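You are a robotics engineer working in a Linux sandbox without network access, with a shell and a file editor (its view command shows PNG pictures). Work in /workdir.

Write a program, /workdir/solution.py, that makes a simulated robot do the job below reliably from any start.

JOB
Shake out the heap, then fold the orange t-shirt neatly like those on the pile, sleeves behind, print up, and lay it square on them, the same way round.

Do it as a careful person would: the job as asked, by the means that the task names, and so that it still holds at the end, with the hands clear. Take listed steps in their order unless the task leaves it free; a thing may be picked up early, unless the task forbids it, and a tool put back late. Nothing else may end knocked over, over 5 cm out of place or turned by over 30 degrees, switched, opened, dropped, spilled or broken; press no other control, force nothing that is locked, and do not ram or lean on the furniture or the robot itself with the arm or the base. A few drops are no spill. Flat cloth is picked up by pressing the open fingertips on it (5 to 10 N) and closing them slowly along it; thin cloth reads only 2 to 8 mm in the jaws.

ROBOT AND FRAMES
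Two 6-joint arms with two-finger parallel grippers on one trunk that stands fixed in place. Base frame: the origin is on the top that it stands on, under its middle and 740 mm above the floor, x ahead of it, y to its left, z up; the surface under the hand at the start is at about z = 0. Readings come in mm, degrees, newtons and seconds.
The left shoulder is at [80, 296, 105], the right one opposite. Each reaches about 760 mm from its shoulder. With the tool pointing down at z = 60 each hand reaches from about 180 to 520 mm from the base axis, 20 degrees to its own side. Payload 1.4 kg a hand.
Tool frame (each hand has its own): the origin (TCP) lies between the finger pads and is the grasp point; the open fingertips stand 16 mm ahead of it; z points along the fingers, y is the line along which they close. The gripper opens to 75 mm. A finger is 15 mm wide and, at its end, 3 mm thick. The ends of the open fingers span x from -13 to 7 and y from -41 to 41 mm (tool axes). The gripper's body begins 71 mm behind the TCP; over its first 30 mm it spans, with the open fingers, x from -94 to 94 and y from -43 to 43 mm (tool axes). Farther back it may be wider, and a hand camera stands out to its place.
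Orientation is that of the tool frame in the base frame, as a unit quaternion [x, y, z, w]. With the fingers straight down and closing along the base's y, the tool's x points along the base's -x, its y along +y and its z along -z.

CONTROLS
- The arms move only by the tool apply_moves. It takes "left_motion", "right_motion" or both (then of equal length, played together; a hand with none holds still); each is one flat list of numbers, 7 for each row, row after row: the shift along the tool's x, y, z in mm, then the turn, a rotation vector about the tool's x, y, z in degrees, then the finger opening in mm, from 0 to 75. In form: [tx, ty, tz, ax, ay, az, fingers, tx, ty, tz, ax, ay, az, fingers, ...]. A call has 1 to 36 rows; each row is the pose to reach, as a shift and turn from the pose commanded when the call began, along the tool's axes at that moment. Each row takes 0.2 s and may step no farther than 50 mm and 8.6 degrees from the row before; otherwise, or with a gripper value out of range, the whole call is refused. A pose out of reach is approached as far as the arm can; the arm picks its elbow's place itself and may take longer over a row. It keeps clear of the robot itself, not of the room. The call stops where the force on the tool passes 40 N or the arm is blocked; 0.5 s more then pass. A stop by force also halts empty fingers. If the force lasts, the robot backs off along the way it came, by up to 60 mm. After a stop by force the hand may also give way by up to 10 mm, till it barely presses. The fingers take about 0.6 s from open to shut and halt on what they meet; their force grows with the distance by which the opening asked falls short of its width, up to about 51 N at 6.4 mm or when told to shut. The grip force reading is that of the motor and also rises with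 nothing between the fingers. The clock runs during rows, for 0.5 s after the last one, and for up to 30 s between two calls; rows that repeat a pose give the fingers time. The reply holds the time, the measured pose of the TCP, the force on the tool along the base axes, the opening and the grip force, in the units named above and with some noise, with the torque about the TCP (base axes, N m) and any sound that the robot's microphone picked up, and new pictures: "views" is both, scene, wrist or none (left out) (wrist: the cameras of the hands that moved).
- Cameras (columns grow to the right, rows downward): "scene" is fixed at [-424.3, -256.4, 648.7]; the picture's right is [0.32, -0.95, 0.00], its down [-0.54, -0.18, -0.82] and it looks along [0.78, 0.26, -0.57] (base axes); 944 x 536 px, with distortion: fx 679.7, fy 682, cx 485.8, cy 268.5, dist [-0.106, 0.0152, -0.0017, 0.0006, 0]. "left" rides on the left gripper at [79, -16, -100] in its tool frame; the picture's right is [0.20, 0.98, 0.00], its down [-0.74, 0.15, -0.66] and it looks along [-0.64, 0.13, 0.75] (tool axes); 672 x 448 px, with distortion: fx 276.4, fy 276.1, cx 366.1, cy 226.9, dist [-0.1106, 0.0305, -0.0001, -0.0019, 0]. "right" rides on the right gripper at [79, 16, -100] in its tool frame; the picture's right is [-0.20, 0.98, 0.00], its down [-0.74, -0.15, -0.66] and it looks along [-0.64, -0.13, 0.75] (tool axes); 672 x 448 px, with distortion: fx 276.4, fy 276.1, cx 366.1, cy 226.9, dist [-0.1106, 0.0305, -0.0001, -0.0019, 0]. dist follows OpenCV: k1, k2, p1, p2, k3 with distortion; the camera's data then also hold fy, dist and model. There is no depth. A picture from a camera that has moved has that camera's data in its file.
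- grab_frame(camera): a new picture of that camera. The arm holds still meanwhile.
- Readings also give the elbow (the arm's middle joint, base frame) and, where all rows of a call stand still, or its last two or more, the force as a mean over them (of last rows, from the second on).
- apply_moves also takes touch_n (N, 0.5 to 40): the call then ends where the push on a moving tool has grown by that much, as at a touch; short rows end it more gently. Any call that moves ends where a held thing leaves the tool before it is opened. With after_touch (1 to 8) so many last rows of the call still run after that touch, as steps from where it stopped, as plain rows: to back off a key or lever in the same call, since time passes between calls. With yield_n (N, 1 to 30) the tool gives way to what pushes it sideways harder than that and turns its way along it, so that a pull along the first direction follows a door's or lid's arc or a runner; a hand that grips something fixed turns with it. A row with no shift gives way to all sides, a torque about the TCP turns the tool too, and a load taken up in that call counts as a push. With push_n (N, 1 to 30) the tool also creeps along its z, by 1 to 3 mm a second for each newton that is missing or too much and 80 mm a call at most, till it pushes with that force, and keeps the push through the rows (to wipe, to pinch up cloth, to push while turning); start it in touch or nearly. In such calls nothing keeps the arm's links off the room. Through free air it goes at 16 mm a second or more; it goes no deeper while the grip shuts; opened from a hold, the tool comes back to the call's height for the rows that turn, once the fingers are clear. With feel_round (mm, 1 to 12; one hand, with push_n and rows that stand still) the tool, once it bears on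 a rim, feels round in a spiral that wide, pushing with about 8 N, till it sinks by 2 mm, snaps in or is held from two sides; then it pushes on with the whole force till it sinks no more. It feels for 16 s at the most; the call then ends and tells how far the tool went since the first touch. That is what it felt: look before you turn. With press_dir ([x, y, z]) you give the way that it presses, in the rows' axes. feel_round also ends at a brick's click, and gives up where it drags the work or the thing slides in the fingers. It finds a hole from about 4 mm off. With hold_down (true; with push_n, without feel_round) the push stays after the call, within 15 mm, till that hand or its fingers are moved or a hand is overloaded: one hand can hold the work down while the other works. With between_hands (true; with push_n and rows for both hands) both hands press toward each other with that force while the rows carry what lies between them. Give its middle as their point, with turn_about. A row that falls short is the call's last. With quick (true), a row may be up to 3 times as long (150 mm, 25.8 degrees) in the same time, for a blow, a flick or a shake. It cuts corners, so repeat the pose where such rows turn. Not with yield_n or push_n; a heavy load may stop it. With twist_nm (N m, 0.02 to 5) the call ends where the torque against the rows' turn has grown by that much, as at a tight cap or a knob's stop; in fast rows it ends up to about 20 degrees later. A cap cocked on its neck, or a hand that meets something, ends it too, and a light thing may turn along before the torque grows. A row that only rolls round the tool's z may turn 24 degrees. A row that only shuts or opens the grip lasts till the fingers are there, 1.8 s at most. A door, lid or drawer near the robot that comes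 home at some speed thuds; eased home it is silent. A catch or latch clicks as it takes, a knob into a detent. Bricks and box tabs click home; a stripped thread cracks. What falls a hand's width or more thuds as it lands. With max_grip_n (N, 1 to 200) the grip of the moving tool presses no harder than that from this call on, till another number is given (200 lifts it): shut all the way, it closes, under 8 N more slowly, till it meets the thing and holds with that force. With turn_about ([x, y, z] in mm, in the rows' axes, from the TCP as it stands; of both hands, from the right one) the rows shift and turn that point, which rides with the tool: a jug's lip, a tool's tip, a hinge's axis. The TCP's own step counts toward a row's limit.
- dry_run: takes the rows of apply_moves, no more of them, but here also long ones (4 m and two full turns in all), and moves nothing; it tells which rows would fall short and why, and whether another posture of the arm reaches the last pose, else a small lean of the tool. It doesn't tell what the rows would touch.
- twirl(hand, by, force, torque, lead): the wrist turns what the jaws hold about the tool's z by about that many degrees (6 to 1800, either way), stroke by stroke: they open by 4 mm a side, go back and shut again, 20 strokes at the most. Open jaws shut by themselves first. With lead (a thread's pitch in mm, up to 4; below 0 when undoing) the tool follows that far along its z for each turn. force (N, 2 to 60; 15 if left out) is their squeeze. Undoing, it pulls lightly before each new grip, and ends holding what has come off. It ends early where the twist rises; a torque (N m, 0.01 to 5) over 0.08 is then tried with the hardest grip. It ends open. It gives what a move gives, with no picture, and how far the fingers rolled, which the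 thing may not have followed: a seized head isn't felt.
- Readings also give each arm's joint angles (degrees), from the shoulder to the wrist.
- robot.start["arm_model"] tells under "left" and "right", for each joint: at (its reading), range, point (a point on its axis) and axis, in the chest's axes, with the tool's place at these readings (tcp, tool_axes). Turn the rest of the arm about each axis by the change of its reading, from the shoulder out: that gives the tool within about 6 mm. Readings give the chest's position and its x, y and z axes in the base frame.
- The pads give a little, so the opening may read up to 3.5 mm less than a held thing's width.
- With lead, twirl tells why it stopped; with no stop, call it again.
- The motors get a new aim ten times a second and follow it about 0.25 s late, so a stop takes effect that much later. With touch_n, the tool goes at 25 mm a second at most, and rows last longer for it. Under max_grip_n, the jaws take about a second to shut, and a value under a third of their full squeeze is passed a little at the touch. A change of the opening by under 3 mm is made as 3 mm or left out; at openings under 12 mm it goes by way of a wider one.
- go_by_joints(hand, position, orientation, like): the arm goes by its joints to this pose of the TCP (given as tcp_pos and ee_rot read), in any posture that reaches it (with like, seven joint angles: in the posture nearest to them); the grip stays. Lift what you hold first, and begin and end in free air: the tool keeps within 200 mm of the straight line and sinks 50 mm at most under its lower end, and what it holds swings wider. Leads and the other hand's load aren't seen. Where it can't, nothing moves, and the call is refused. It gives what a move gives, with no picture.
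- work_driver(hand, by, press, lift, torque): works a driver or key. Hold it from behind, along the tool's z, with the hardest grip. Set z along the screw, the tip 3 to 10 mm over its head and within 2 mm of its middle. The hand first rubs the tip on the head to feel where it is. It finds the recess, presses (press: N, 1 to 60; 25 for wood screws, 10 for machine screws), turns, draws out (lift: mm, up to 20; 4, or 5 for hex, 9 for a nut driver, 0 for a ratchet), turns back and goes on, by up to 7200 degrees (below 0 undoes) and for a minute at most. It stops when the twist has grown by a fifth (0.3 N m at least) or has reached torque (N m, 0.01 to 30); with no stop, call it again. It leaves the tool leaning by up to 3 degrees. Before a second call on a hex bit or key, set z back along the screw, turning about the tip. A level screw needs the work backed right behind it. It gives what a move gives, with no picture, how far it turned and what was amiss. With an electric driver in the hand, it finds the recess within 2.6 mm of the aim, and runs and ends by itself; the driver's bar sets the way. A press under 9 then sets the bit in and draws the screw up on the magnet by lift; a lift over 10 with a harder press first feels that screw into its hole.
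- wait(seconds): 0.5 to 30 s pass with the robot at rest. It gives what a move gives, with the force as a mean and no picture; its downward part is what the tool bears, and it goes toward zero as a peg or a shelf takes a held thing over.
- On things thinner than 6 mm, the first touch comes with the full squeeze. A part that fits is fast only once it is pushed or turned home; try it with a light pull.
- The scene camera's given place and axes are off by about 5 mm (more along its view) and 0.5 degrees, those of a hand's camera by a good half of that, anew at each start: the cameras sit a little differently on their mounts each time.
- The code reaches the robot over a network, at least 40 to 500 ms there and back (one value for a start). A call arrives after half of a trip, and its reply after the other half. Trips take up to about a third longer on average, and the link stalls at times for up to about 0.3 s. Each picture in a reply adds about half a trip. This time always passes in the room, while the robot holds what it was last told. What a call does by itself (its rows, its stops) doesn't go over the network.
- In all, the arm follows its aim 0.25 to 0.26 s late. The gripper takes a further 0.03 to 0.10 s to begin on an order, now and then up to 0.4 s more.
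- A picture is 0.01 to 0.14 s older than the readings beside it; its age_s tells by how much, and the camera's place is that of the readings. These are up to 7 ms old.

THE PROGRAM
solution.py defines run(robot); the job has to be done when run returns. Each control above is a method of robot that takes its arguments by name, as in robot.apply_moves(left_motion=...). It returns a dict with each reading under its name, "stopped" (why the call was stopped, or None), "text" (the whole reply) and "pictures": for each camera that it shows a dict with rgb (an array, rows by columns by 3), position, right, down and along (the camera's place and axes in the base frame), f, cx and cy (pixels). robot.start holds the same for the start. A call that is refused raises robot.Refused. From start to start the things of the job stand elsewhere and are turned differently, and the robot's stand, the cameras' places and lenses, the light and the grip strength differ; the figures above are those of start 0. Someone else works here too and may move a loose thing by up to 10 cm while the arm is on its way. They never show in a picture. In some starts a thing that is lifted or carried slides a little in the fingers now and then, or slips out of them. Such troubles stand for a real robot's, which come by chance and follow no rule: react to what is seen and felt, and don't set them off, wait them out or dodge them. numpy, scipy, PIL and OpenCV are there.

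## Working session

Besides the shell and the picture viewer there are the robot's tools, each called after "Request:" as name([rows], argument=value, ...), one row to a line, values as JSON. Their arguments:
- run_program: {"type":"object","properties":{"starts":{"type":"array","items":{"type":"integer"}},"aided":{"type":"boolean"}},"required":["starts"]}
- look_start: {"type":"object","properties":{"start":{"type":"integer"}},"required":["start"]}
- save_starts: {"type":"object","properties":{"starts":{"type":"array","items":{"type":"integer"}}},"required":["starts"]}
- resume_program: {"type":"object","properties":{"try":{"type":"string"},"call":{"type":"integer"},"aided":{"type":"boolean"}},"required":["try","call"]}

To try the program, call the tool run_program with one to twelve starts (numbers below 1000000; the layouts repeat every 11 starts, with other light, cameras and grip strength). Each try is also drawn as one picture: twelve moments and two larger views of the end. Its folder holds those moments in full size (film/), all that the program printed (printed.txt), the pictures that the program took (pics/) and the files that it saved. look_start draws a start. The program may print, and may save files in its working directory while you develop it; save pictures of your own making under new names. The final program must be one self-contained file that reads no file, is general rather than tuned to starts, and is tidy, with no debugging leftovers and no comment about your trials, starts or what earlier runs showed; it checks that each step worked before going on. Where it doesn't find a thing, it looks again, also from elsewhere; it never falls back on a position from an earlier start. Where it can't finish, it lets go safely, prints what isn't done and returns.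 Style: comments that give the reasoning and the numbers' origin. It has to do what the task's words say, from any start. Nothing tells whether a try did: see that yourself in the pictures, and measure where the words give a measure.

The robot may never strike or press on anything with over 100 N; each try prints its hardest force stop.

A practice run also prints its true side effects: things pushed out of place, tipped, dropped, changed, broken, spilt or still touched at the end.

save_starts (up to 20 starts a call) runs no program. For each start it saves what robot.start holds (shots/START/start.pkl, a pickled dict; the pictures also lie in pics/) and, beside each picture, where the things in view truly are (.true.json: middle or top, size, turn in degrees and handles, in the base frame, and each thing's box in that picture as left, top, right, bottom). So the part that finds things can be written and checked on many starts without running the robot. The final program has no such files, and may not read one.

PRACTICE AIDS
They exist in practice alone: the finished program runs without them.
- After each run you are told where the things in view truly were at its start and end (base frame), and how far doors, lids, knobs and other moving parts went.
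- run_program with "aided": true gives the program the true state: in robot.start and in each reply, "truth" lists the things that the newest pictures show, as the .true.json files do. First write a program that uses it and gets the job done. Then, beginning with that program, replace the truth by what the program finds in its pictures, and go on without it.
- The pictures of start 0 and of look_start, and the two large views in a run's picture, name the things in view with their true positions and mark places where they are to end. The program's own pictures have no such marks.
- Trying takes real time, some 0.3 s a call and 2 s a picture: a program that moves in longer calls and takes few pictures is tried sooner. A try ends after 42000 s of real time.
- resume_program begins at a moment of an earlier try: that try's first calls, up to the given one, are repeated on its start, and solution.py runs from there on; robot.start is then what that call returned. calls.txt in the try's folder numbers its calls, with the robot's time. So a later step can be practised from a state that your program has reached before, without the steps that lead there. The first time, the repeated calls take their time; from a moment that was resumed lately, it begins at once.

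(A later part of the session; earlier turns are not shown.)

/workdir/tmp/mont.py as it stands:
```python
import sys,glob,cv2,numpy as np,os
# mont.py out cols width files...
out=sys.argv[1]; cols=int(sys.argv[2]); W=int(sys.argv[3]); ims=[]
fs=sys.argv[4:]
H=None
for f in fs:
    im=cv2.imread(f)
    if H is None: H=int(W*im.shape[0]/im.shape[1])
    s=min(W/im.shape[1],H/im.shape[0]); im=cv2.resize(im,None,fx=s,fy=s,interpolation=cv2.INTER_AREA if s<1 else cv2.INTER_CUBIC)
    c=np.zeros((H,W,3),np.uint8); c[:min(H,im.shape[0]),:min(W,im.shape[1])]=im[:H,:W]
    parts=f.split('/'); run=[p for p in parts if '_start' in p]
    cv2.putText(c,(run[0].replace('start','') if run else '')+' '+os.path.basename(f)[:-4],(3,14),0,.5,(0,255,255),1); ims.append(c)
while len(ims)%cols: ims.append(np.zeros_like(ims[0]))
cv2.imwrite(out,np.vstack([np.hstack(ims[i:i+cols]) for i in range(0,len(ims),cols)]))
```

```bash
cd /workdir; d=$(ls -d runs/*_start40 | tail -1); echo $d; grep -v "plan \[" $d/log.txt | cut -c1-230 | sed -n '8,200p'; python tmp/mont.py tmp/m1.jpg 3 640 $d/v*_fold1.jpg $d/v*_half.jpg $d/v*_packet.jpg
```

```text
runs/034_start40
  view 1 side96 call 6 area 100296 unseen 0
cost 4.3206497573963884e-08
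#7 apply 23 rows t=210.4 wall=26  | l [177. 160.  77.] F[-1.  0.  0.] o34.0 g0 | r [ 174. -172.   78.] F[2. 1. 1.] o35.5 g0
#8 apply 4 rows t=212.3 wall=45  | l [177. 160.  19.] F[-1. -2. 10.] o34.2 g0 | r [ 176. -171.   19.] F[-1.  0.  6.] o32.5 g1
level {'right': np.float64(2.0612733156516736), 'left': np.float64(3.063048673801662)}
#9 apply 8 rows t=214.6 wall=83  | l [178. 160.  19.] F[-0.  0.  8.] o3.6 g16 | r [ 178. -171.   19.] F[0. 1. 7.] o3.2 g14
#10 apply 11 rows t=217.5 wall=125  | l [309. 160. 349.] F[-1.  1. -3.] o3.6 g15 | r [ 309. -164.  341.] F[-0.  1. -1.] o3.1 g12
#11 apply 1 rows t=219.1 wall=146  | l [309. 178. 350.] F[-1.  0. -3.] o3.6 g15 | r [ 311. -184.  342.] F[0. 2. 0.] o3.1 g12
#12 apply 1 rows t=219.9 wall=158  | l [309. 173. 349.] F[-1. -0. -1.] o3.6 g15 | r [ 310. -179.  342.] F[0. 1. 0.] o3.1 g12
span 345.1717926851812
#13 apply 4 rows t=221.4 wall=180  | l [309. 174. 349.] F[ 1. -0. -1.] o3.6 g15 | r [ 310. -179.  343.] F[ 1.  0. -1.] o3.1 g12
#14 apply 16 rows t=225.4 wall=237  | l [374. 189.  25.] F[-2. -0.  0.] o3.6 g15 | r [ 375. -164.   26.] F[-2.  1.  1.] o3.1 g12
#15 apply 5 rows t=227.1 wall=257  | l [374. 192.  88.] F[ 0. -0. -1.] o29.8 g0 | r [ 377. -166.   94.] F[-1. -1. -1.] o29.9 g0
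#16 apply 25 rows t=232.8 wall=268  | l [261. 129. 315.] F[1. 1. 1.] o74.8 g0 | r [ 261. -128.  314.] F[1. 0. 2.] o72.9 g0
#17 wait 0 rows t=234.0 wall=270 
#18   truth {'top_z': 22.0, 'own_corners': [[186.0, 212.0, 2.0], [345.0, 179.0, 13.0], [263.0, -104.0, 7.0], [105.0, -61.0, 1.0]], 'lies_open': 0.75, 'neck': [296.0, -172.0, 2.0]}
#19   truth {'top_z': 22.0, 'own_corners': [[186.0, 212.0, 2.0], [345.0, 179.0, 13.0], [263.0, -104.0, 7.0], [105.0, -61.0, 1.0]], 'lies_open': 0.75, 'neck': [296.0, -172.0, 2.0]}
strip half 95 length 387 misfit 1.9 head -91 out 3 print 0 [241. 284. 300. 227. 227. 226.] [ 393.6 -191.9]
  view 2 strip call 19 area 91260 unseen 0
cost 0.052043308516992 sleeve tip 301.77288865472815 width 166.0
  view 3 fold1 call 19 area 91260 unseen 0
#20 apply 24 rows t=240.9 wall=285  | l [185. 194.  76.] F[ 0. -1.  1.] o31.8 g0 | r [110. -63.  78.] F[1. 0. 1.] o30.9 g0
#21 apply 4 rows t=242.8 wall=314  | l [186. 194.  18.] F[-2. -2.  8.] o31.6 g0 | r [110. -62.  21.] F[ 0. -0.  5.] o28.4 g0
level {'left': np.float64(2.4964905325960984), 'right': np.float64(4.162930197754076)}
#22 apply 8 rows t=245.1 wall=369  | l [192. 194.  18.] F[-1. -1.  7.] o3.1 g21 | r [113. -62.  21.] F[-0.  2.  5.] o3.1 g57
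travel {'left': np.float64(81.99957809629251), 'right': np.float64(217.54585760446992)}
#23 apply 19 rows t=249.8 wall=471  | l [274. 198.  31.] F[-0. -0.  0.] o2.9 g20 | r [327. -64.  38.] F[ 0. -1.  0.] o2.9 g56
#24 apply 5 rows t=251.6 wall=490  | l [281. 197.  89.] F[ 1. -0. -1.] o27.9 g0 | r [335. -64.  92.] F[-1.  0. -1.] o27.7 g0
#25 apply 25 rows t=257.4 wall=498  | l [260. 127. 313.] F[-1.  0. -1.] o72.8 g0 | r [ 260. -128.  315.] F[ 1. -0.  1.] o74.6 g0
#26 wait 0 rows t=258.4 wall=500 
#27   truth {'top_z': 30.0, 'own_corners': [[275.0, 206.0, 22.0], [345.0, 184.0, 11.0], [262.0, -103.0, 6.0], [333.0, -55.0, 21.0]], 'lies_open': 0.53, 'neck': [294.0, -171.0, 2.0]}
#28   truth {'top_z': 30.0, 'own_corners': [[275.0, 206.0, 22.0], [345.0, 184.0, 11.0], [262.0, -103.0, 6.0], [333.0, -55.0, 21.0]], 'lies_open': 0.53, 'neck': [294.0, -171.0, 2.0]}
strip half 93 length 386 misfit 2.3 head -92 out 2 print 0 [163. 166. 165. 169. 171. 169.] [ 390.3 -190.4]
  view 4 strip call 28 area 63148 unseen 0
  half (45, 35) 168
  view 5 half call 28 area 63148 unseen 0
#29 apply 19 rows t=264.3 wall=511  | l [ 174. -148.   98.] F[ 1.  2. -0.] o37.7 g0 | r [ 418. -169.   90.] F[1. 0. 1.] o39.8 g0
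#30 apply 4 rows t=265.8 wall=513  | l [ 220. -152.   77.] F[-1.  2. -0.] o37.7 g0 | r [ 377. -170.   69.] F[ 0. -0.  0.] o39.8 g0
#31 apply 4 rows t=267.3 wall=522  | l [ 219. -154.   26.] F[-2.  3.  8.] o37.7 g0 | r [ 379. -168.   16.] F[-4. -2. 12.] o39.4 g0
level {'left': np.float64(11.737381770048827), 'right': np.float64(7.09578129299579)}
#32 apply 8 rows t=270.1 wall=558  | l [ 236. -150.   27.] F[-1. -2.  2.] o2.7 g24 | r [ 378. -150.   18.] F[ 0. -1.  2.] o3.1 g57
#33 apply 21 rows t=275.3 wall=745  | l [251. 226.  41.] F[ 1. -1.  2.] o2.7 g23 | r [379. 208.  37.] F[3. 4. 2.] o3.1 g57
#34   truth {'top_z': 43.0, 'own_corners': [[282.0, 228.0, 7.0], [334.0, 208.0, 5.0], [270.0, 204.0, 13.0], [316.0, 145.0, 10.0]], 'lies_open': 0.24, 'neck': [310.0, 190.0, 31.0]}
#35 apply 9 rows t=277.9 wall=785  | l [247. 265. 104.] F[-1.  0. -2.] o23.6 g0 | r [377. 243.  96.] F[2. 4. 1.] o23.6 g0
#36 apply 21 rows t=283.0 wall=795  | l [261. 130. 315.] F[0. 0. 0.] o72.6 g0 | r [ 262. -127.  316.] F[-0.  1. -0.] o72.8 g0
#37 wait 0 rows t=284.1 wall=797 
#38   truth {'top_z': 32.0, 'own_corners': [[281.0, 229.0, 7.0], [335.0, 208.0, 6.0], [268.0, 205.0, 20.0], [316.0, 145.0, 10.0]], 'lies_open': 0.3, 'neck': [303.0, 265.0, 4.0]}
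#39   truth {'top_z': 32.0, 'own_corners': [[281.0, 229.0, 7.0], [335.0, 208.0, 6.0], [268.0, 205.0, 20.0], [316.0, 145.0, 10.0]], 'lies_open': 0.3, 'neck': [303.0, 265.0, 4.0]}
packet [308.1 163.3] 85 [198.4 171.7] 0.93 [('orange', [305.0, 158.0], 0)]
  view 6 packet call 39 area 31552 unseen 0
  print 3768.0 [-3.7  0. ] extent [-99.1 -87.9] [102.6  90.8] like [194. 178.]
FINISHED
```

View /workdir/tmp/m1.jpg

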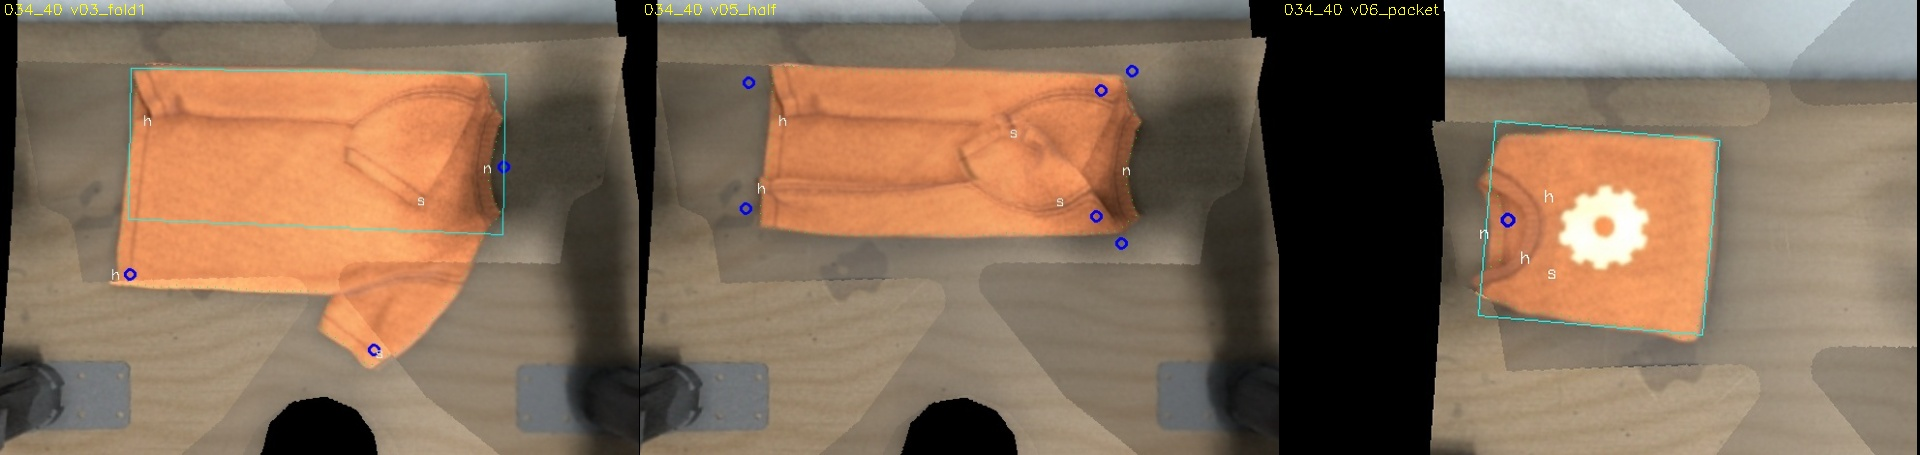

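```bash
cd /workdir; ls; wc -l src/*; cat dev/mk.sh; cat dev/e20.py; cat dev/harness.py; nproc
```

```text
__pycache__
dev
pics
runs
shots
solution.py
src
src_v1
src_v2
start0
tmp
   326 src/a_motion.py
   211 src/b_vision.py
   183 src/c_look.py
   382 src/d_hands.py
   249 src/e_spread.py
   167 src/f_pile.py
   180 src/g_fold.py
   130 src/h_job.py
  1828 total
#!/bin/bash
# mk.sh experiment-file | final
cd /workdir
if [ "$1" = final ]; then cat src/[a-z]_*.py | grep -v '#D$' > solution.py
else ( echo 'import os; os.environ["OPENBLAS_NUM_THREADS"]="1"; os.environ["OMP_NUM_THREADS"]="1"'; cat src/[a-z]_*.py dev/harness.py $@ ) > solution.py; fi
python3 -m py_compile solution.py && wc -l solution.py
LIMIT, HARD = 6000, 11000
def experiment(spy): real_run(spy)


# ================================================================ development harness
import os, pickle, time, traceback, re
START = int(re.search(r'start(\d+)', os.getcwd()).group(1)) if re.search(r'start(\d+)', os.getcwd()) else -1
T0 = time.time()
np.set_printoptions(suppress=True, linewidth=170, precision=1)
def log(*a):
    with open('log.txt', 'a') as f: print(*a, file=f)
class Spy:
    def __init__(s, robot): s.r, s.start, s.Refused, s.n, s.truth = robot, robot.start, robot.Refused, 0, None; s.things = ''
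    def __getattr__(s, name):
        def call(**kw):
            if time.time() - T0 > HARD: raise SystemError('hard limit')
            r = getattr(s.r, name)(**kw); s.n += 1
            if name != 'grab_frame':
                rows = max([len(kw.get(h + '_motion', ())) // 7 for h in HANDS])
                log('#%d %s %d rows t=%.1f wall=%.0f %s' % (s.n, name[:5], rows, r.get('time', -1), time.time() - T0, r.get('stopped') or ''),
                    *['| %s %s F%s o%.1f g%.0f' % (h[0], np.round(r[h + '_tcp_pos']), np.round(r[h + '_ft_force']), r[h + '_opening'], r[h + '_grip_force']) for h in HANDS if h + '_motion' in kw],
                    *[k for k in r if ' hand ' in k or 'sound' in k or 'heard' in k])
            if r.get('truth') and name == 'grab_frame': s.things = [(t['name'].split()[1], t['centre'][:2], t.get('yaw', -90) + 90) for t in r['truth'] if 'shirt' in t['name']]
            for t in (r.get("truth") or [] if name == "grab_frame" else []):
                if 'orange' in t['name']:
                    s.truth = t
                    log('#%d   truth' % s.n, {k: t[k] for k in t if k in ('own_corners', 'neck', 'lies_open', 'top_z', 'size', 'yaw')})
            return r
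        return call
def mosaic(sight, z=3):
    pts = sight.grid.at(z); acc = 0; ws = 1e-6
    for p in sight.pictures:
        w = (p.sample(p.free, pts) > 0) * (p.place[2] / np.linalg.norm(pts - p.place, axis=-1)) ** 12
        acc = acc + w[..., None] * p.sample(p.rgb, pts); ws = ws + w
    return np.ascontiguousarray((acc / ws[..., None]).astype(np.uint8)[..., ::-1])
COUNT = [0]
def show(sight, tag, marks=(), lines=(), spy=None, grid=None, z=3):
    COUNT[0] += 1; spy = spy or SPY
    big = Sight.__new__(Sight); big.grid = grid or Grid((0, 470), (-330, 330), 1.0); big.pictures = sight.pictures
    im = mosaic(big, z); px = lambda p: tuple(int(round(v)) for v in big.grid.to_cell(np.asarray(p)[:2])[::-1])
    for p in sight.outline[::4]: cv2.circle(im, px(p), 0, (0, 255, 0))
    for m in marks: cv2.circle(im, px(m), 5, (255, 0, 0), 2)
    for l in lines: cv2.polylines(im, [np.array([px(p) for p in l])], True, (255, 255, 0), 1)
    if spy and spy.truth and 'own_corners' in spy.truth:
        for n, c in zip(('h', 'h', 's', 's', 'n'), spy.truth['own_corners'] + [spy.truth['neck']]):
            cv2.putText(im, n, np.add(px(c), (-4, 4)), 0, .5, (255, 255, 255), 1)
    cv2.imwrite('v%02d_%s.jpg' % (COUNT[0], tag), im)
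    with open('v%02d.pkl' % COUNT[0], 'wb') as f:
        pickle.dump([dict(p.__dict__, rgb=cv2.imencode('.png', p.rgb)[1], free=cv2.imencode('.png', p.free)[1]) for p in sight.pictures], f)
    log('  view', COUNT[0], tag, 'call', spy.n if spy else '', 'area %.0f unseen %d' % (sight.area, len(sight.unseen)))
def save_state(w, pics):
    with open('state.pkl', 'wb') as f:
        pickle.dump((w.room.__dict__, {h: {k: v for k, v in w.arms[h].__dict__.items() if k != 'room'} for h in HANDS}, w.wood, w.eyes, w.lead), f)
    with open('calib.pkl', 'wb') as f: pickle.dump([dict(p.__dict__, rgb=cv2.imencode('.png', p.rgb)[1], free=cv2.imencode('.png', p.free)[1]) for p in pics], f)
def resume(spy, path):
    w = Worker.__new__(Worker); w.robot, w.reply, w.room = spy, spy.start, Room()
    room, arms, *more = pickle.load(open(path, 'rb')); w.room.__dict__.update(room); w.arms = {}
    w.wood = more[0] if more else {(p['hand'] or 'scene'): p['wood'] for p in pickle.load(open('/workdir/runs/017_start%d/calib.pkl' % START, 'rb'))}
    w.eyes, w.lead = more[1:] if len(more) > 1 else (HANDS, 'right')
    for h in HANDS:
        a = w.arms[h] = Arm.__new__(Arm); a.__dict__.update(arms[h]); a.room = w.room
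    w.adrift = set(HANDS); w.room.caution = 0.0; w.anchor()
    for h in HANDS:
        w.arms[h].grip = OPEN if w.reply[h + '_opening'] > 15 else 0.0
    return w
real_run = run
def run(robot):
    global SPY
    SPY = Spy(robot)
    try: experiment(SPY); log('FINISHED')
    except Exception:
        log(traceback.format_exc()); print(traceback.format_exc().splitlines()[-1][-120:])
LIMIT = HARD = 1e9
SPY = None
def shots(w, tag, cams=('scene',)):
    for c in cams: cv2.imwrite('h%02d_%s_%s.jpg' % (COUNT[0], tag, c[0]), w.grab(c)['rgb'][..., ::-1])
def show_box(w, s, box, tag, z):
    x, y = box.centre
    log(tag, box.centre, '%.0f' % heading(box.up), box.size, '%.2f' % box.fill, SPY.things if SPY else '')
    show(s, tag, [box.centre + 80 * box.up], [box.corners()], spy=SPY, grid=Grid((x - 200, x + 200), (y - 280, y + 280), 1.0), z=z)
2
```

```bash
cd /workdir; cat src/a_motion.py src/b_vision.py
```

```text
import itertools

import cv2
import numpy as np
from scipy import ndimage
from scipy.spatial.transform import Rotation

HANDS = ("left", "right")
OTHER = {"left": "right", "right": "left"}
SIDE = {"left": 1.0, "right": -1.0}          # sign of the arm's y
JOINTS = [0, 1, 3, 4, 5, 6]                  # the third of the seven readings is a dummy
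TIP = np.array([-3.0, 0.0, 16.0])            # middle of the fingertips' ends, tool frame
OPEN = 75.0
ROW_MM, ROW_DEG = 48.0, 8.3                  # just inside a row's limits of 50 mm and 8.6 degrees


class Trouble(Exception):
    """A step did not work; the message says what was seen or felt."""


class Missed(Trouble):
    """A pinch took no cloth, and everything lies as it did."""


# ---------------------------------------------------------------- geometry

def unit(v):
    v = np.asarray(v, float)
    return v / (np.linalg.norm(v, axis=-1, keepdims=True) + 1e-12)


def heading(v):
    return float(np.degrees(np.arctan2(v[1], v[0])))


def direction(degrees):
    return np.array([np.cos(np.radians(degrees)), np.sin(np.radians(degrees))])


def wrap(degrees):
    return (degrees + 180.0) % 360.0 - 180.0


def turn(rotvec_degrees):
    return Rotation.from_rotvec(np.radians(rotvec_degrees)).as_matrix()


def turn_between(a, b):
    """Rotation vector (degrees, in a's axes) that takes orientation a to b."""
    return np.degrees(Rotation.from_matrix(a.T @ b).as_rotvec())


def tool(yaw, lean=0.0):
    """Fingers down, closing square to the heading `yaw` and leaning to point that way."""
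    return turn([0, 0, yaw]) @ turn([0, 180.0 - lean, 0])


def tilted(out, tilt):
    """Fingers down and closing along `out`, with the gripper's body leaning that way."""
    return turn(tilt * np.cross([0, 0, 1], xyz(out, 0))) @ tool(heading(out) - 90)


def xyz(xy, z):
    return np.array([xy[0], xy[1], z], float)


# ---------------------------------------------------------------- one arm

class Room:
    """The bounds of the free space over the table, and the robot's fixed parts as balls."""

    def __init__(self):
        self.far, self.left, self.right = 435.0, 440.0, -420.0      # cautious, until measured
        mast = [[0, 0, 30, 55], [0, 0, 90, 40], [-25, 0, 170, 30], [-50, 0, 250, 30]]
        # Shoulders and foot plates, with the 30 mm that the robot itself keeps from them.
        bases = [[60, side * y, z, r] for side in (1, -1) for y, z, r in ((300, 97, 78), (228, 0, 72), (372, 0, 72))]
        self.fixed = np.array(mast + bases, float)
        self.caution = 0.0              # more clearance, for a move that is tried again


class Arm:
    """Kinematics of one arm, both as the motors read it and as it truly stands."""

    # Balls that cover the hand, tool frame: x, y, z, radius (from the gripper's stated spans).
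    HAND = np.array([[-45, 0, -160, 38], [-45, 0, -115, 40], [-70, 32, -72, 24], [-70, -32, -72, 24],
                     [-15, 25, -62, 26], [-15, -25, -62, 26], [30, 0, -110, 16], [85, 0, -105, 16],
                     [-3, 22, -14, 20], [-3, -22, -14, 20]], float)

    def __init__(self, name, start, room):
        model, chest = start["arm_model"][name], np.array(start["chest position"])
        self.name, self.room = name, room
        self.zero = np.array(model["at"])[JOINTS]
        self.limits = np.array(model["range"])[JOINTS] + [2.0, -2.0]
        self.limits[2, 0] = 25.0            # the arm is straight at 12 degrees, and rows can't be followed near there
        axes = unit(np.array(model["axis"])[JOINTS])
        self.cross = np.cross(np.eye(3), axes[:, None])
        self.axes, self.points = axes, np.array(model["point"])[JOINTS] + chest
        self.base = self.points[0, :2]
        self.tcp = np.array(model["tcp"]) + chest
        self.axes0 = Rotation.from_matrix(np.array(model["tool_axes"]).T).as_matrix()
        _, shoulder, elbow, wrist, motor, _ = self.points
        ahead = axes[4] * np.sign((motor - wrist) @ axes[4])
        hump = 55 * unit(np.cross(wrist - elbow, axes[2]))     # the forearm starts off the elbow's axis
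        balls = [(1, shoulder + f * (elbow - shoulder), 40) for f in (0.25, 0.5, 0.75, 1.0)]
        balls += [(2, elbow + f * (wrist - elbow) + (1 - f) * hump, 40) for f in (0, 0.25, 0.5, 0.75, 1)]
        balls += [(3, motor + 25 * ahead, 42)]
        balls += [(5, self.tcp + self.axes0 @ b[:3], b[3]) for b in self.HAND]
        self.link, self.centres, self.radii = (np.array(v) for v in zip(*balls))
        # What the calibration finds: joint offsets, a shift, and how the camera sits on its mount.
        self.offset, self.shift = np.zeros(6), np.zeros(3)
        self.mount_turn, self.mount_shift = np.zeros(3), np.zeros(3)
        lens = start["pictures"][name]
        place, axes_now = np.array(start[name + "_tcp_pos"]), Rotation.from_quat(start[name + "_ee_rot"]).as_matrix()
        self.lens_at = axes_now.T @ (lens["position"] - place)
        self.lens_axes = axes_now.T @ np.stack([lens["right"], lens["down"], lens["along"]], 1)
        self.q, self.grip = self.zero.copy(), OPEN         # as commanded
        self.commanded = (place, axes_now)

    def links(self, q):
        """Each link's turn and shift away from the start posture, for rows of joint readings."""
        angle = np.radians(np.atleast_2d(q) - self.zero)[..., None, None]
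        own = np.eye(3) + np.sin(angle) * self.cross + (1 - np.cos(angle)) * (self.cross @ self.cross)
        slip = self.points - (own @ self.points[..., None])[..., 0]
        turns, shifts = [own[:, 0]], [slip[:, 0]]
        for i in range(1, 6):
            shifts.append(shifts[-1] + (turns[-1] @ slip[:, i, :, None])[..., 0])
            turns.append(turns[-1] @ own[:, i])
        return np.stack(turns, 1), np.stack(shifts, 1)

    def read_pose(self, q, shift=0.0):
        """TCP, tool axes and the balls' centres, where the robot believes them to be."""
        turns, shifts = self.links(q)
        shifts = shifts + shift
        balls = (turns[:, self.link] @ self.centres[..., None])[..., 0] + shifts[:, self.link]
        return turns[:, 5] @ self.tcp + shifts[:, 5], turns[:, 5] @ self.axes0, balls

    def true_pose(self, q):
        return self.read_pose(q + self.offset, self.shift)

    def tip(self, q=None):
        tcp, axes, _ = self.true_pose(self.q if q is None else q)
        return tcp[0] + axes[0] @ TIP

    def orientation(self, q=None):
        return self.true_pose(self.q if q is None else q)[1][0]

    def lens(self, tcp, axes):
        return tcp + axes @ (self.lens_at + self.mount_shift), axes @ turn(self.mount_turn) @ self.lens_axes

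    def balls(self, q=None):
        return np.c_[self.true_pose(self.q if q is None else q)[2][0], self.radii]

    def crowding(self, q, balls, read, others):
        """By how many mm (or degrees) each clearance is missed.

        The room meets the true `balls`; the robot guards itself by those it has `read`, and `others`."""
        room, r, n = self.room, self.radii, len(balls)
        hand, hand_r = read[:, -len(self.HAND):], self.HAND[:, 3]
        # The elbow swings out behind the table, where the walls have door frames and ledges: more room there.
        aside = r + np.where(self.link < 3, 45, 15) + 0.6 * np.maximum(-80 - balls[..., 0], 0)
        gaps = [room.far - 12 - r - balls[..., 0], room.left - aside - balls[..., 1],
                balls[..., 1] - aside - room.right, (balls[..., 2] - r - 4)[:, :-2],
                6 * (q - self.limits[:, 0]) - room.caution, 6 * (self.limits[:, 1] - q) - room.caution]
        # Where the wrist's centre comes over the arm's base, the first joint would have to whirl round.
        ahead = ((hand[:, 0, :2] - self.base) * direction(-SIDE[self.name] * q[:, 0]).T).sum(1, keepdims=True)
        gaps.append(2 * (ahead - 30) - room.caution)
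        # The margins are those at which dry_run stops objecting, plus a few millimetres.
        for mine, mine_r, theirs, their_r, margin in (
                (read[:, 4:], r[4:], others, r, 31),
                (hand, hand_r, room.fixed[None, :, :3], room.fixed[:, 3], 14),
                (hand, hand_r, read[:, :4], r[:4], 22)):
            apart = np.linalg.norm(mine[:, :, None] - theirs[:, None], axis=-1)
            gaps.append((apart - mine_r[:, None] - their_r - margin - room.caution).min(2).reshape(n, -1))
        return np.maximum(-np.hstack(gaps), 0)


def reach(tip, axes, firm=(0.6, 0.2, 0.4), exact=3.0):
    """Task: the fingertips at `tip`. The orientation gives way, most easily about the closing line."""
    def task(tcp, now):
        return np.hstack([exact * (tcp + now @ TIP - tip), turn_between(axes, now) * firm])
    return task


# ---------------------------------------------------------------- both arms

class Mover:
    """Plans paths in joint space and plays them as rows."""

    def __init__(self, robot):
        self.robot, self.reply, self.room = robot, robot.start, Room()
        self.arms = {h: Arm(h, robot.start, self.room) for h in HANDS}
        self.adrift = set(HANDS)        # the hands whose commanded pose is in doubt
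        self.unplayed = ()              # the steps that were left when a move last stopped short
        self.anchor()

    def joints(self, h):
        return np.array(self.reply[h + "_joint angles"])[JOINTS]

    def take_reading(self, h):
        self.arms[h].q = self.joints(h)
        self.arms[h].commanded = (np.array(self.reply[h + "_tcp_pos"]), Rotation.from_quat(self.reply[h + "_ee_rot"]).as_matrix())

    def anchor(self):
        """Rows count from the commanded pose, which can't be read: where it is in doubt, command the present one."""
        for h in sorted(self.adrift):
            self.take_reading(h)
            try:
                self.reply = self.robot.go_by_joints(hand=h, position=list(self.reply[h + "_tcp_pos"]),
                                                     orientation=list(self.reply[h + "_ee_rot"]),
                                                     like=list(self.reply[h + "_joint angles"]))
                self.adrift.remove(h)
            except self.robot.Refused:
                pass            # the measured pose is then the best guess, good to some millimetres

    def solve(self, tasks, near, steps=40):
        """Postures near `near` that best meet each hand's task(tcp, axes) = 0 and keep their clearances.

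        A hand without a task stays as it is. Returns the postures and the cost that remains."""
        hands, n = list(tasks), 6 * len(tasks)
        probe = np.vstack([np.zeros(n), 0.02 * np.eye(n)])
        still = {h: self.arms[h].read_pose(near[h])[2] for h in HANDS if h not in tasks}
        q, best, damping = np.concatenate([near[h] for h in hands]), None, 0.02
        for _ in range(steps):
            tried = dict(zip(hands, np.split(q + probe, len(hands), 1)))
            poses = {h: self.arms[h].true_pose(tried[h]) for h in hands}
            read = {**still, **{h: self.arms[h].read_pose(tried[h])[2] for h in hands}}
            miss = np.hstack([tasks[h](*poses[h][:2]) for h in hands]
                             + [3 * self.arms[h].crowding(tried[h], poses[h][2], read[h], read[OTHER[h]]) for h in hands])
            cost = miss[0] @ miss[0]
            if best is None or cost < best[1]:
                settled = best is not None and best[1] - cost < 1e-3 * cost + 0.01
                best, damping = (q, cost, miss), damping / 3
                if settled:
                    break
            else:
                damping = 6 * damping + 0.05
            slope = (best[2][1:] - best[2][0]) / 0.02
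            step = np.linalg.solve(slope @ slope.T + damping * np.eye(n), -slope @ best[2][0])
            q = best[0] + step * min(1.0, 25.0 / (np.abs(step).max() + 1e-9))
        return {**near, **dict(zip(hands, np.split(best[0], len(hands))))}, best[1]

    def postures(self, aims, near):
        """Postures for {hand: (tip, axes)}."""
        return self.solve({h: reach(*aim) for h, aim in aims.items()}, near)[0]

    def stretch_of(self, h, a, b):
        """The share of one row's limit that the step between two postures takes."""
        tcp, axes, _ = self.arms[h].read_pose(np.array([a, b]))
        return max(np.linalg.norm(tcp[1] - tcp[0]) / ROW_MM, np.linalg.norm(turn_between(*axes)) / ROW_DEG)

    def leg(self, a, b, hands, straight, pace, rows):
        """Postures, one a row, from a to b; the fingertips go straight, or as the joints take them."""
        def blend(f):
            return {h: a[h] + f * (b[h] - a[h]) for h in HANDS}

        quarters = [blend(f) for f in np.linspace(0, 1, 5)]
        length = max(sum(self.stretch_of(h, u[h], v[h]) for u, v in zip(quarters, quarters[1:])) for h in hands)
        n = max(rows, int(np.ceil(1.05 * length / pace)))
        path = [a]
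        for k in range(1, n):
            f, guide, tasks = k / n, blend(k / n), {}
            for h in hands:
                arm = self.arms[h]
                tip = (1 - f) * arm.tip(a[h]) + f * arm.tip(b[h]) if straight else arm.tip(guide[h])
                tasks[h] = reach(tip, arm.orientation(guide[h]), (0.5, 0.5, 0.5), 3.0 if straight else 0.3)
            path.append(self.solve(tasks, {h: path[-1][h] + (b[h] - a[h]) / n for h in HANDS}, 8)[0])
        return path[1:] + [b]

    def move(self, *steps, pace=1.0, **options):
        """Plays steps in one go. A step holds for each moving hand (tip, axes) or a joint posture.

        It may also hold "grip" (one opening, or one a hand), "rows" (at least so many) and "pace"
        (share of the greatest speed). Returns None, or why the robot stopped short."""
        hands = [h for h in HANDS if any(h in s or h in np.atleast_1d(s.get("hold", ())) for s in steps)]
        q = {h: self.arms[h].q for h in HANDS}
        grip = {h: self.arms[h].grip for h in HANDS}
        limit = 3.0 if options.get("quick") else 1.0
        rows, owners = [], []
        for index, step in enumerate(steps):
            aims = {h: step[h] for h in hands if isinstance(step.get(h), tuple)}
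            given = {h: np.asarray(step[h], float) for h in hands if h in step and h not in aims}
            if self.room.caution:
                aims.update({h: (self.arms[h].tip(given[h]), self.arms[h].orientation(given[h])) for h in given})
            goal = self.postures(aims, {**q, **given}) if aims else {**q, **given}
            path = self.leg(q, goal, hands, step.get("straight", not given), limit * step.get("pace", pace),
                            step.get("rows", 1))
            want = step.get("grip", {})
            want = {**grip, **(want if isinstance(want, dict) else dict.fromkeys(hands, want))}
            for k, there in enumerate(path, 1):
                parts = next(n for n in itertools.count(1) if all(
                    self.stretch_of(h, *pair) < limit for h in hands
                    for pair in itertools.pairwise(np.linspace(q[h], there[h], n + 1))))
                for part in range(1, parts + 1):
                    f = (k - 1 + part / parts) / len(path)
                    rows.append({h: (q[h] + part / parts * (there[h] - q[h]), grip[h] + f * (want[h] - grip[h]))
                                 for h in hands})
                q = there
            grip, owners = want, owners + [index] * (len(rows) - len(owners))
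        for first in range(0, len(rows), 36):
            why = self.play(rows[first:first + 36], options)
            if why:
                apart = [sum(np.linalg.norm(row[h][0] - self.arms[h].q) for h in hands) for row in rows[first:first + 36]]
                self.unplayed = steps[owners[first + np.argmin(apart)]:]
                return why
        return None

    def play(self, rows, options):
        motions, poses = {}, {}
        for h in rows[0]:
            place, axes = self.arms[h].commanded
            poses[h] = self.arms[h].read_pose(np.array([row[h][0] for row in rows]))
            table = np.c_[(poses[h][0] - place) @ axes, turn_between(axes, poses[h][1]), [row[h][1] for row in rows]]
            motions[h + "_motion"] = table.ravel().tolist()
        self.reply = self.robot.apply_moves(**motions, **options)
        why = self.reply["stopped"] or ("out of reach" if "out of reach" in self.reply["text"] else None)
        for h in rows[0]:
            arm = self.arms[h]
            arm.q, arm.grip = rows[-1][h]
            arm.commanded = (poses[h][0][-1], poses[h][1][-1])
            if why:
                # The command was cut off near where the hand stands; the next anchor makes that exact.
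                self.take_reading(h)
                self.adrift.add(h)
                if arm.grip > 0 or self.reply[h + "_opening"] > 15:
                    arm.grip = float(np.clip(self.reply[h + "_opening"], 0, OPEN))
        return why


# ---------------------------------------------------------------- pictures

class Picture:
    """A picture with its lens and the camera's best known place."""

    def __init__(self, data, hand=None, q=None):
        self.rgb, self.hand, self.q = data["rgb"], hand, q
        self.matrix = np.array([[data["f"], 0, data["cx"]], [0, data.get("fy", data["f"]), data["cy"]], [0, 0, 1.0]])
        self.dist = np.array(data.get("dist", np.zeros(5)), float)
        self.place = np.array(data["position"], float)
        self.axes = np.stack([data["right"], data["down"], data["along"]], 1).astype(float)
        self.free, self.wood = None, None

    def project(self, points):
        d = (np.asarray(points, float) - self.place) @ self.axes
        x, y = (d[..., i] / np.maximum(d[..., 2], 1.0) for i in (0, 1))
        k1, k2, p1, p2, k3 = self.dist
        r2 = x * x + y * y
        k = 1 + r2 * (k1 + r2 * (k2 + r2 * k3))
        uv = np.stack([x * k + 2 * p1 * x * y + p2 * (r2 + 2 * x * x), y * k + p1 * (r2 + 2 * y * y) + 2 * p2 * x * y], -1)
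        uv = uv * self.matrix.diagonal()[:2] + self.matrix[:2, 2]
        return np.where(((d[..., 2] > 1) & (r2 < 3.5))[..., None], uv, -1000.0).astype(np.float32)

    def sample(self, image, points, outside=0):
        uv = self.project(points)
        return cv2.remap(image, uv[..., 0], uv[..., 1], cv2.INTER_LINEAR, borderValue=(outside,) * 4)

    def logs(self):
        return np.log(cv2.GaussianBlur(self.rgb.astype(np.float32), (0, 0), 0.7) + 4)


class Grid:
    """A map of part of the table: rows run against x and columns against y."""

    def __init__(self, x, y, cell):
        self.cell, self.corner = cell, np.array([x[1], y[1]], float)
        self.xy = np.stack(np.meshgrid(np.arange(x[1], x[0], -cell), np.arange(y[1], y[0], -cell), indexing="ij"), -1)

    def at(self, z):
        return np.dstack([self.xy, np.full(self.xy.shape[:2], float(z))])

    def to_xy(self, row_col):
        return self.corner - self.cell * np.asarray(row_col, float)

    def to_cell(self, xy):
        return (self.corner - np.asarray(xy, float)) / self.cell

    def read(self, image, xy):
        cells = self.to_cell(xy)
        return ndimage.map_coordinates(np.asarray(image, np.float32), [cells[..., 0], cells[..., 1]], order=1, mode="nearest")


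def blur(image, sigma, weight=None):
    if weight is None:
        return cv2.GaussianBlur(np.asarray(image, np.float32), (0, 0), sigma)
    return blur(image * weight, sigma) / (blur(weight, sigma) + 1e-4)


def disc(radius):
    return cv2.getStructuringElement(cv2.MORPH_ELLIPSE, (2 * int(radius) + 1,) * 2)


def morph(mask, operation, radius):
    return cv2.morphologyEx(mask.astype(np.uint8), operation, disc(radius)) > 0


def chroma(logs):
    """log(R/G) and log(G/B): shade drops out, and a colour cast only shifts them."""
    return logs[..., :2] - logs[..., 1:]


# The open gripper as the left hand's camera sees it, in focal lengths from the picture's centre.
# The right camera sees its mirror image.
OWN_GRIPPER = np.array([[-0.28, -0.21], [-0.88, 0.27], [-0.70, 0.58], [-0.52, 0.85], [0.52, 0.85], [0.77, 0.54],
                        [0.50, 0.11], [0.28, -0.11], [0.22, 0.41], [0.05, 0.41], [0.0, 0.48], [-0.42, 0.47]])


def unhidden(picture, balls):
    """Which pixels are not covered by the camera's own gripper or by the given balls."""
    free = np.ones(picture.rgb.shape[:2], np.uint8)
    if picture.hand:
        outline = OWN_GRIPPER * [SIDE[picture.hand], 1] * picture.matrix[0, 0] + picture.matrix[:2, 2]
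        cv2.fillPoly(free, [outline.astype(np.int32)], 0)
        free = cv2.erode(free, disc(8))
    for ball in balls:
        sight = unit(ball[:3] - picture.place)
        across = unit(np.cross(sight, [0.3, 0.2, 1.0]))
        ring = np.array([direction(a) for a in range(0, 360, 30)]) @ [across, np.cross(sight, across)]
        uv = picture.project(ball[:3] + 1.1 * ball[3] * ring)
        if (uv[:, 0] > -999).sum() > 2:
            cv2.fillConvexPoly(free, cv2.convexHull(uv[uv[:, 0] > -999].astype(np.int32)), 0)
    free[:2], free[-2:], free[:, :2], free[:, -2:] = 0, 0, 0, 0
    return cv2.erode(free, disc(4))


def wood_colour(pictures):
    """The chroma of the bare table in one camera's pictures: the commonest one where the table should be."""
    points = Grid((100, 420), (-420, 420), 5.0).at(0)
    colours = np.vstack([p.sample(chroma(p.logs()), points)[(p.sample(p.free, points) > 0) & (p.sample(p.rgb[..., 0], points) < 250)]
                         for p in pictures])
    counts, a, b = np.histogram2d(*colours.T, bins=75, range=[[-0.4, 1.1]] * 2)
    i, j = np.unravel_index(blur(counts, 1.2).argmax(), counts.shape)
    return np.array([a[i], b[j]], np.float32) + 0.01


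def bare_wood(picture, grid):
    """Log brightness of the table from above, and where bare wood is seen."""
    points = grid.at(0)
    logs = picture.sample(picture.logs(), points)
    off = np.abs(blur(chroma(logs), 1.5) - picture.wood)
    bare = (picture.sample(picture.free, points) > 0) & (off[..., 0] < 0.08) & (off[..., 1] < 0.11)
    return logs.mean(-1), bare & (logs[..., 0] < np.log(252))


# ---------------------------------------------------------------- calibration

def grain(picture, grid):
    """The wood's grain and marks from above, evened out in contrast so that shadows drop out."""
    shade, bare = bare_wood(picture, grid)
    steep = picture.place[2] / np.linalg.norm(grid.at(0) - picture.place, axis=-1) > 0.42
    bare = morph(morph(bare & steep, cv2.MORPH_CLOSE, 1), cv2.MORPH_ERODE, 2).astype(np.float32)
    detail = blur(shade, 1.0, bare) - blur(shade, 3.5, bare)
    return bare * detail / np.sqrt(blur(detail ** 2, 8, bare) + 1e-5), cv2.blur(bare, (49, 49))


def match_grain(first, second, grid, search, tolerance):
    """Pairs of table points that show the same patch of grain in two pictures."""
    (a, a_share), (b, b_share), half = first, second, 24
    b = cv2.copyMakeBorder(b, *[search] * 4, cv2.BORDER_CONSTANT)
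    pairs = []
    for i in range(half, a.shape[0] - half, half):
        for j in range(half, a.shape[1] - half, half):
            if a_share[i, j] < 0.7 or b_share[i, j] < 0.6:
                continue
            fit = cv2.matchTemplate(b[i - half:i + half + 1 + 2 * search, j - half:j + half + 1 + 2 * search],
                                    a[i - half:i + half + 1, j - half:j + half + 1], cv2.TM_CCORR_NORMED)
            _, top, _, (x, y) = cv2.minMaxLoc(fit)
            if top > 0.4 and 0 < x < 2 * search and 0 < y < 2 * search:
                dy, dx = ((q - p) / (2 * (2 * top - p - q) + 1e-9)
                          for p, q in ((fit[y - 1, x], fit[y + 1, x]), (fit[y, x - 1], fit[y, x + 1])))
                pairs.append(grid.to_xy([[i, j], [i + y + dy - search, j + x + dx - search]]))
    if len(pairs) < 6:
        return np.zeros((0, 2, 2))
    pairs = np.array(pairs)
    _, agree = cv2.estimateAffine2D(pairs[:, 0].copy(), pairs[:, 1].copy(), ransacReprojThreshold=tolerance)
    return pairs[agree.ravel() > 0] if agree is not None and agree.sum() >= 6 else pairs[:0]


def camera_slopes(arm, q):
    """How a hand camera's turn (degrees) and place (mm) follow the arm's 15 unknown errors."""
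    turns, shifts = arm.links(np.array([q, arm.zero]))
    axes = (turns @ arm.axes[..., None])[..., 0]
    points = (turns @ arm.points[..., None])[..., 0] + shifts
    tcp, tool_axes, _ = arm.read_pose(np.array([q, arm.zero]))
    # The errors are taken about the start posture, where the TCP is right to a few millimetres.
    home = np.radians(np.cross(axes[1], tcp[1] - points[1])).T
    swing = np.radians(np.cross(axes[0], arm.lens(tcp[0], tool_axes[0])[0] - points[0])).T
    none = np.zeros((3, 3))
    return np.block([[axes[0].T, none, tool_axes[0], none], [swing - home, np.eye(3), none, tool_axes[0]]]), home


def calibrate(pictures, arms):
    """Finds the arms' and cameras' errors that make all pictures agree about the table's grain.

    The hands stand 2 to 6 degrees from their readings, which is centimetres on the table. Nearly
    all of it acts as fixed offsets of the wrist's joints. Returns the number of matched patches."""
    n, grid = len(pictures), Grid((-50, 450), (-640, 640), 1.5)
    spread = np.r_[0.4, 0.4, 0.5, 2.0, 2.0, 2.5, [2.5] * 3, [0.3] * 3, [2.2] * 3]
    slopes, own = np.zeros((n, 6, 2, 15)), np.tile([0.5] * 3 + [6.0] * 3, (n, 1))      # scene camera, as stated
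    for i, p in enumerate(pictures):
        if p.hand:
            slopes[i, :, HANDS.index(p.hand)] = camera_slopes(arms[p.hand], p.q)[0]
            own[i] = [0.25] * 3 + [1.0] * 3            # play in the joints, different in each picture
    slopes, prior = slopes.reshape(6 * n, 30), np.tile(spread, 2) ** 2
    stiffness = np.linalg.inv(slopes * prior @ slopes.T + np.diag(own.ravel() ** 2))
    places, axes = np.array([p.place for p in pictures]), np.array([p.axes for p in pictures])
    errors, count = np.zeros((n, 6)), 0

    def on_table(errors, which, rays):
        origin, ray = (places + errors[:, 3:])[which], ((turn(errors[:, :3]) @ axes)[which] @ rays[..., None])[..., 0]
        return origin[:, :2] - ray[:, :2] * (origin[:, 2] / ray[:, 2])[:, None]

    for search, scale in ((30, 6.0), (8, 1.5)):          # coarse, then fine: cells to search, mm to tolerate
        grains = [grain(p, grid) for p in pictures]
        found = [(i, j, match_grain(grains[i], grains[j], grid, search, 2 * scale)) for i in range(n) for j in range(i)]
        which = np.concatenate([np.tile([i, j], (len(m), 1)) for i, j, m in found])
        spots, count = np.concatenate([m for _, _, m in found]), len(which)
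        if count == 0:
            break
        sight = np.dstack([spots, np.zeros((count, 2))]) - np.array([p.place for p in pictures])[which]
        rays = (sight[:, :, None] @ np.array([p.axes for p in pictures])[which])[:, :, 0]
        for _ in range(8):
            hits = [on_table(errors, which[:, s], rays[:, s]) for s in (0, 1)]
            miss, slope = hits[0] - hits[1], np.zeros((count, 2, n, 6))
            for k, nudge in enumerate(0.01 * np.eye(6)):
                for s, sign in ((0, 100), (1, -100)):
                    slope[np.arange(count), :, which[:, s], k] = sign * (on_table(errors + nudge, which[:, s], rays[:, s]) - hits[s])
            # Neighbouring patches overlap and err together, so each counts as if good to 3 mm only.
            weight = np.repeat(1 / (1 + (miss ** 2).sum(1) / scale ** 2) / 9, 2)
            slope = slope.reshape(2 * count, 6 * n)
            errors -= np.linalg.solve(slope.T * weight @ slope + stiffness,
                                      slope.T @ (weight * miss.ravel()) + stiffness @ errors.ravel()).reshape(n, 6)
        for p, place, frame, error in zip(pictures, places, axes, errors):
            p.place, p.axes = place + error[3:], turn(error[:3]) @ frame
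    for h, found in zip(HANDS, (prior * (slopes.T @ stiffness @ errors.ravel())).reshape(2, 15)):
        arm = arms[h]
        arm.shift = found[6:9] - camera_slopes(arm, arm.zero)[1] @ found[:6]
        arm.offset, arm.mount_turn, arm.mount_shift = found[:6], found[9:12], found[12:]
    return count
```

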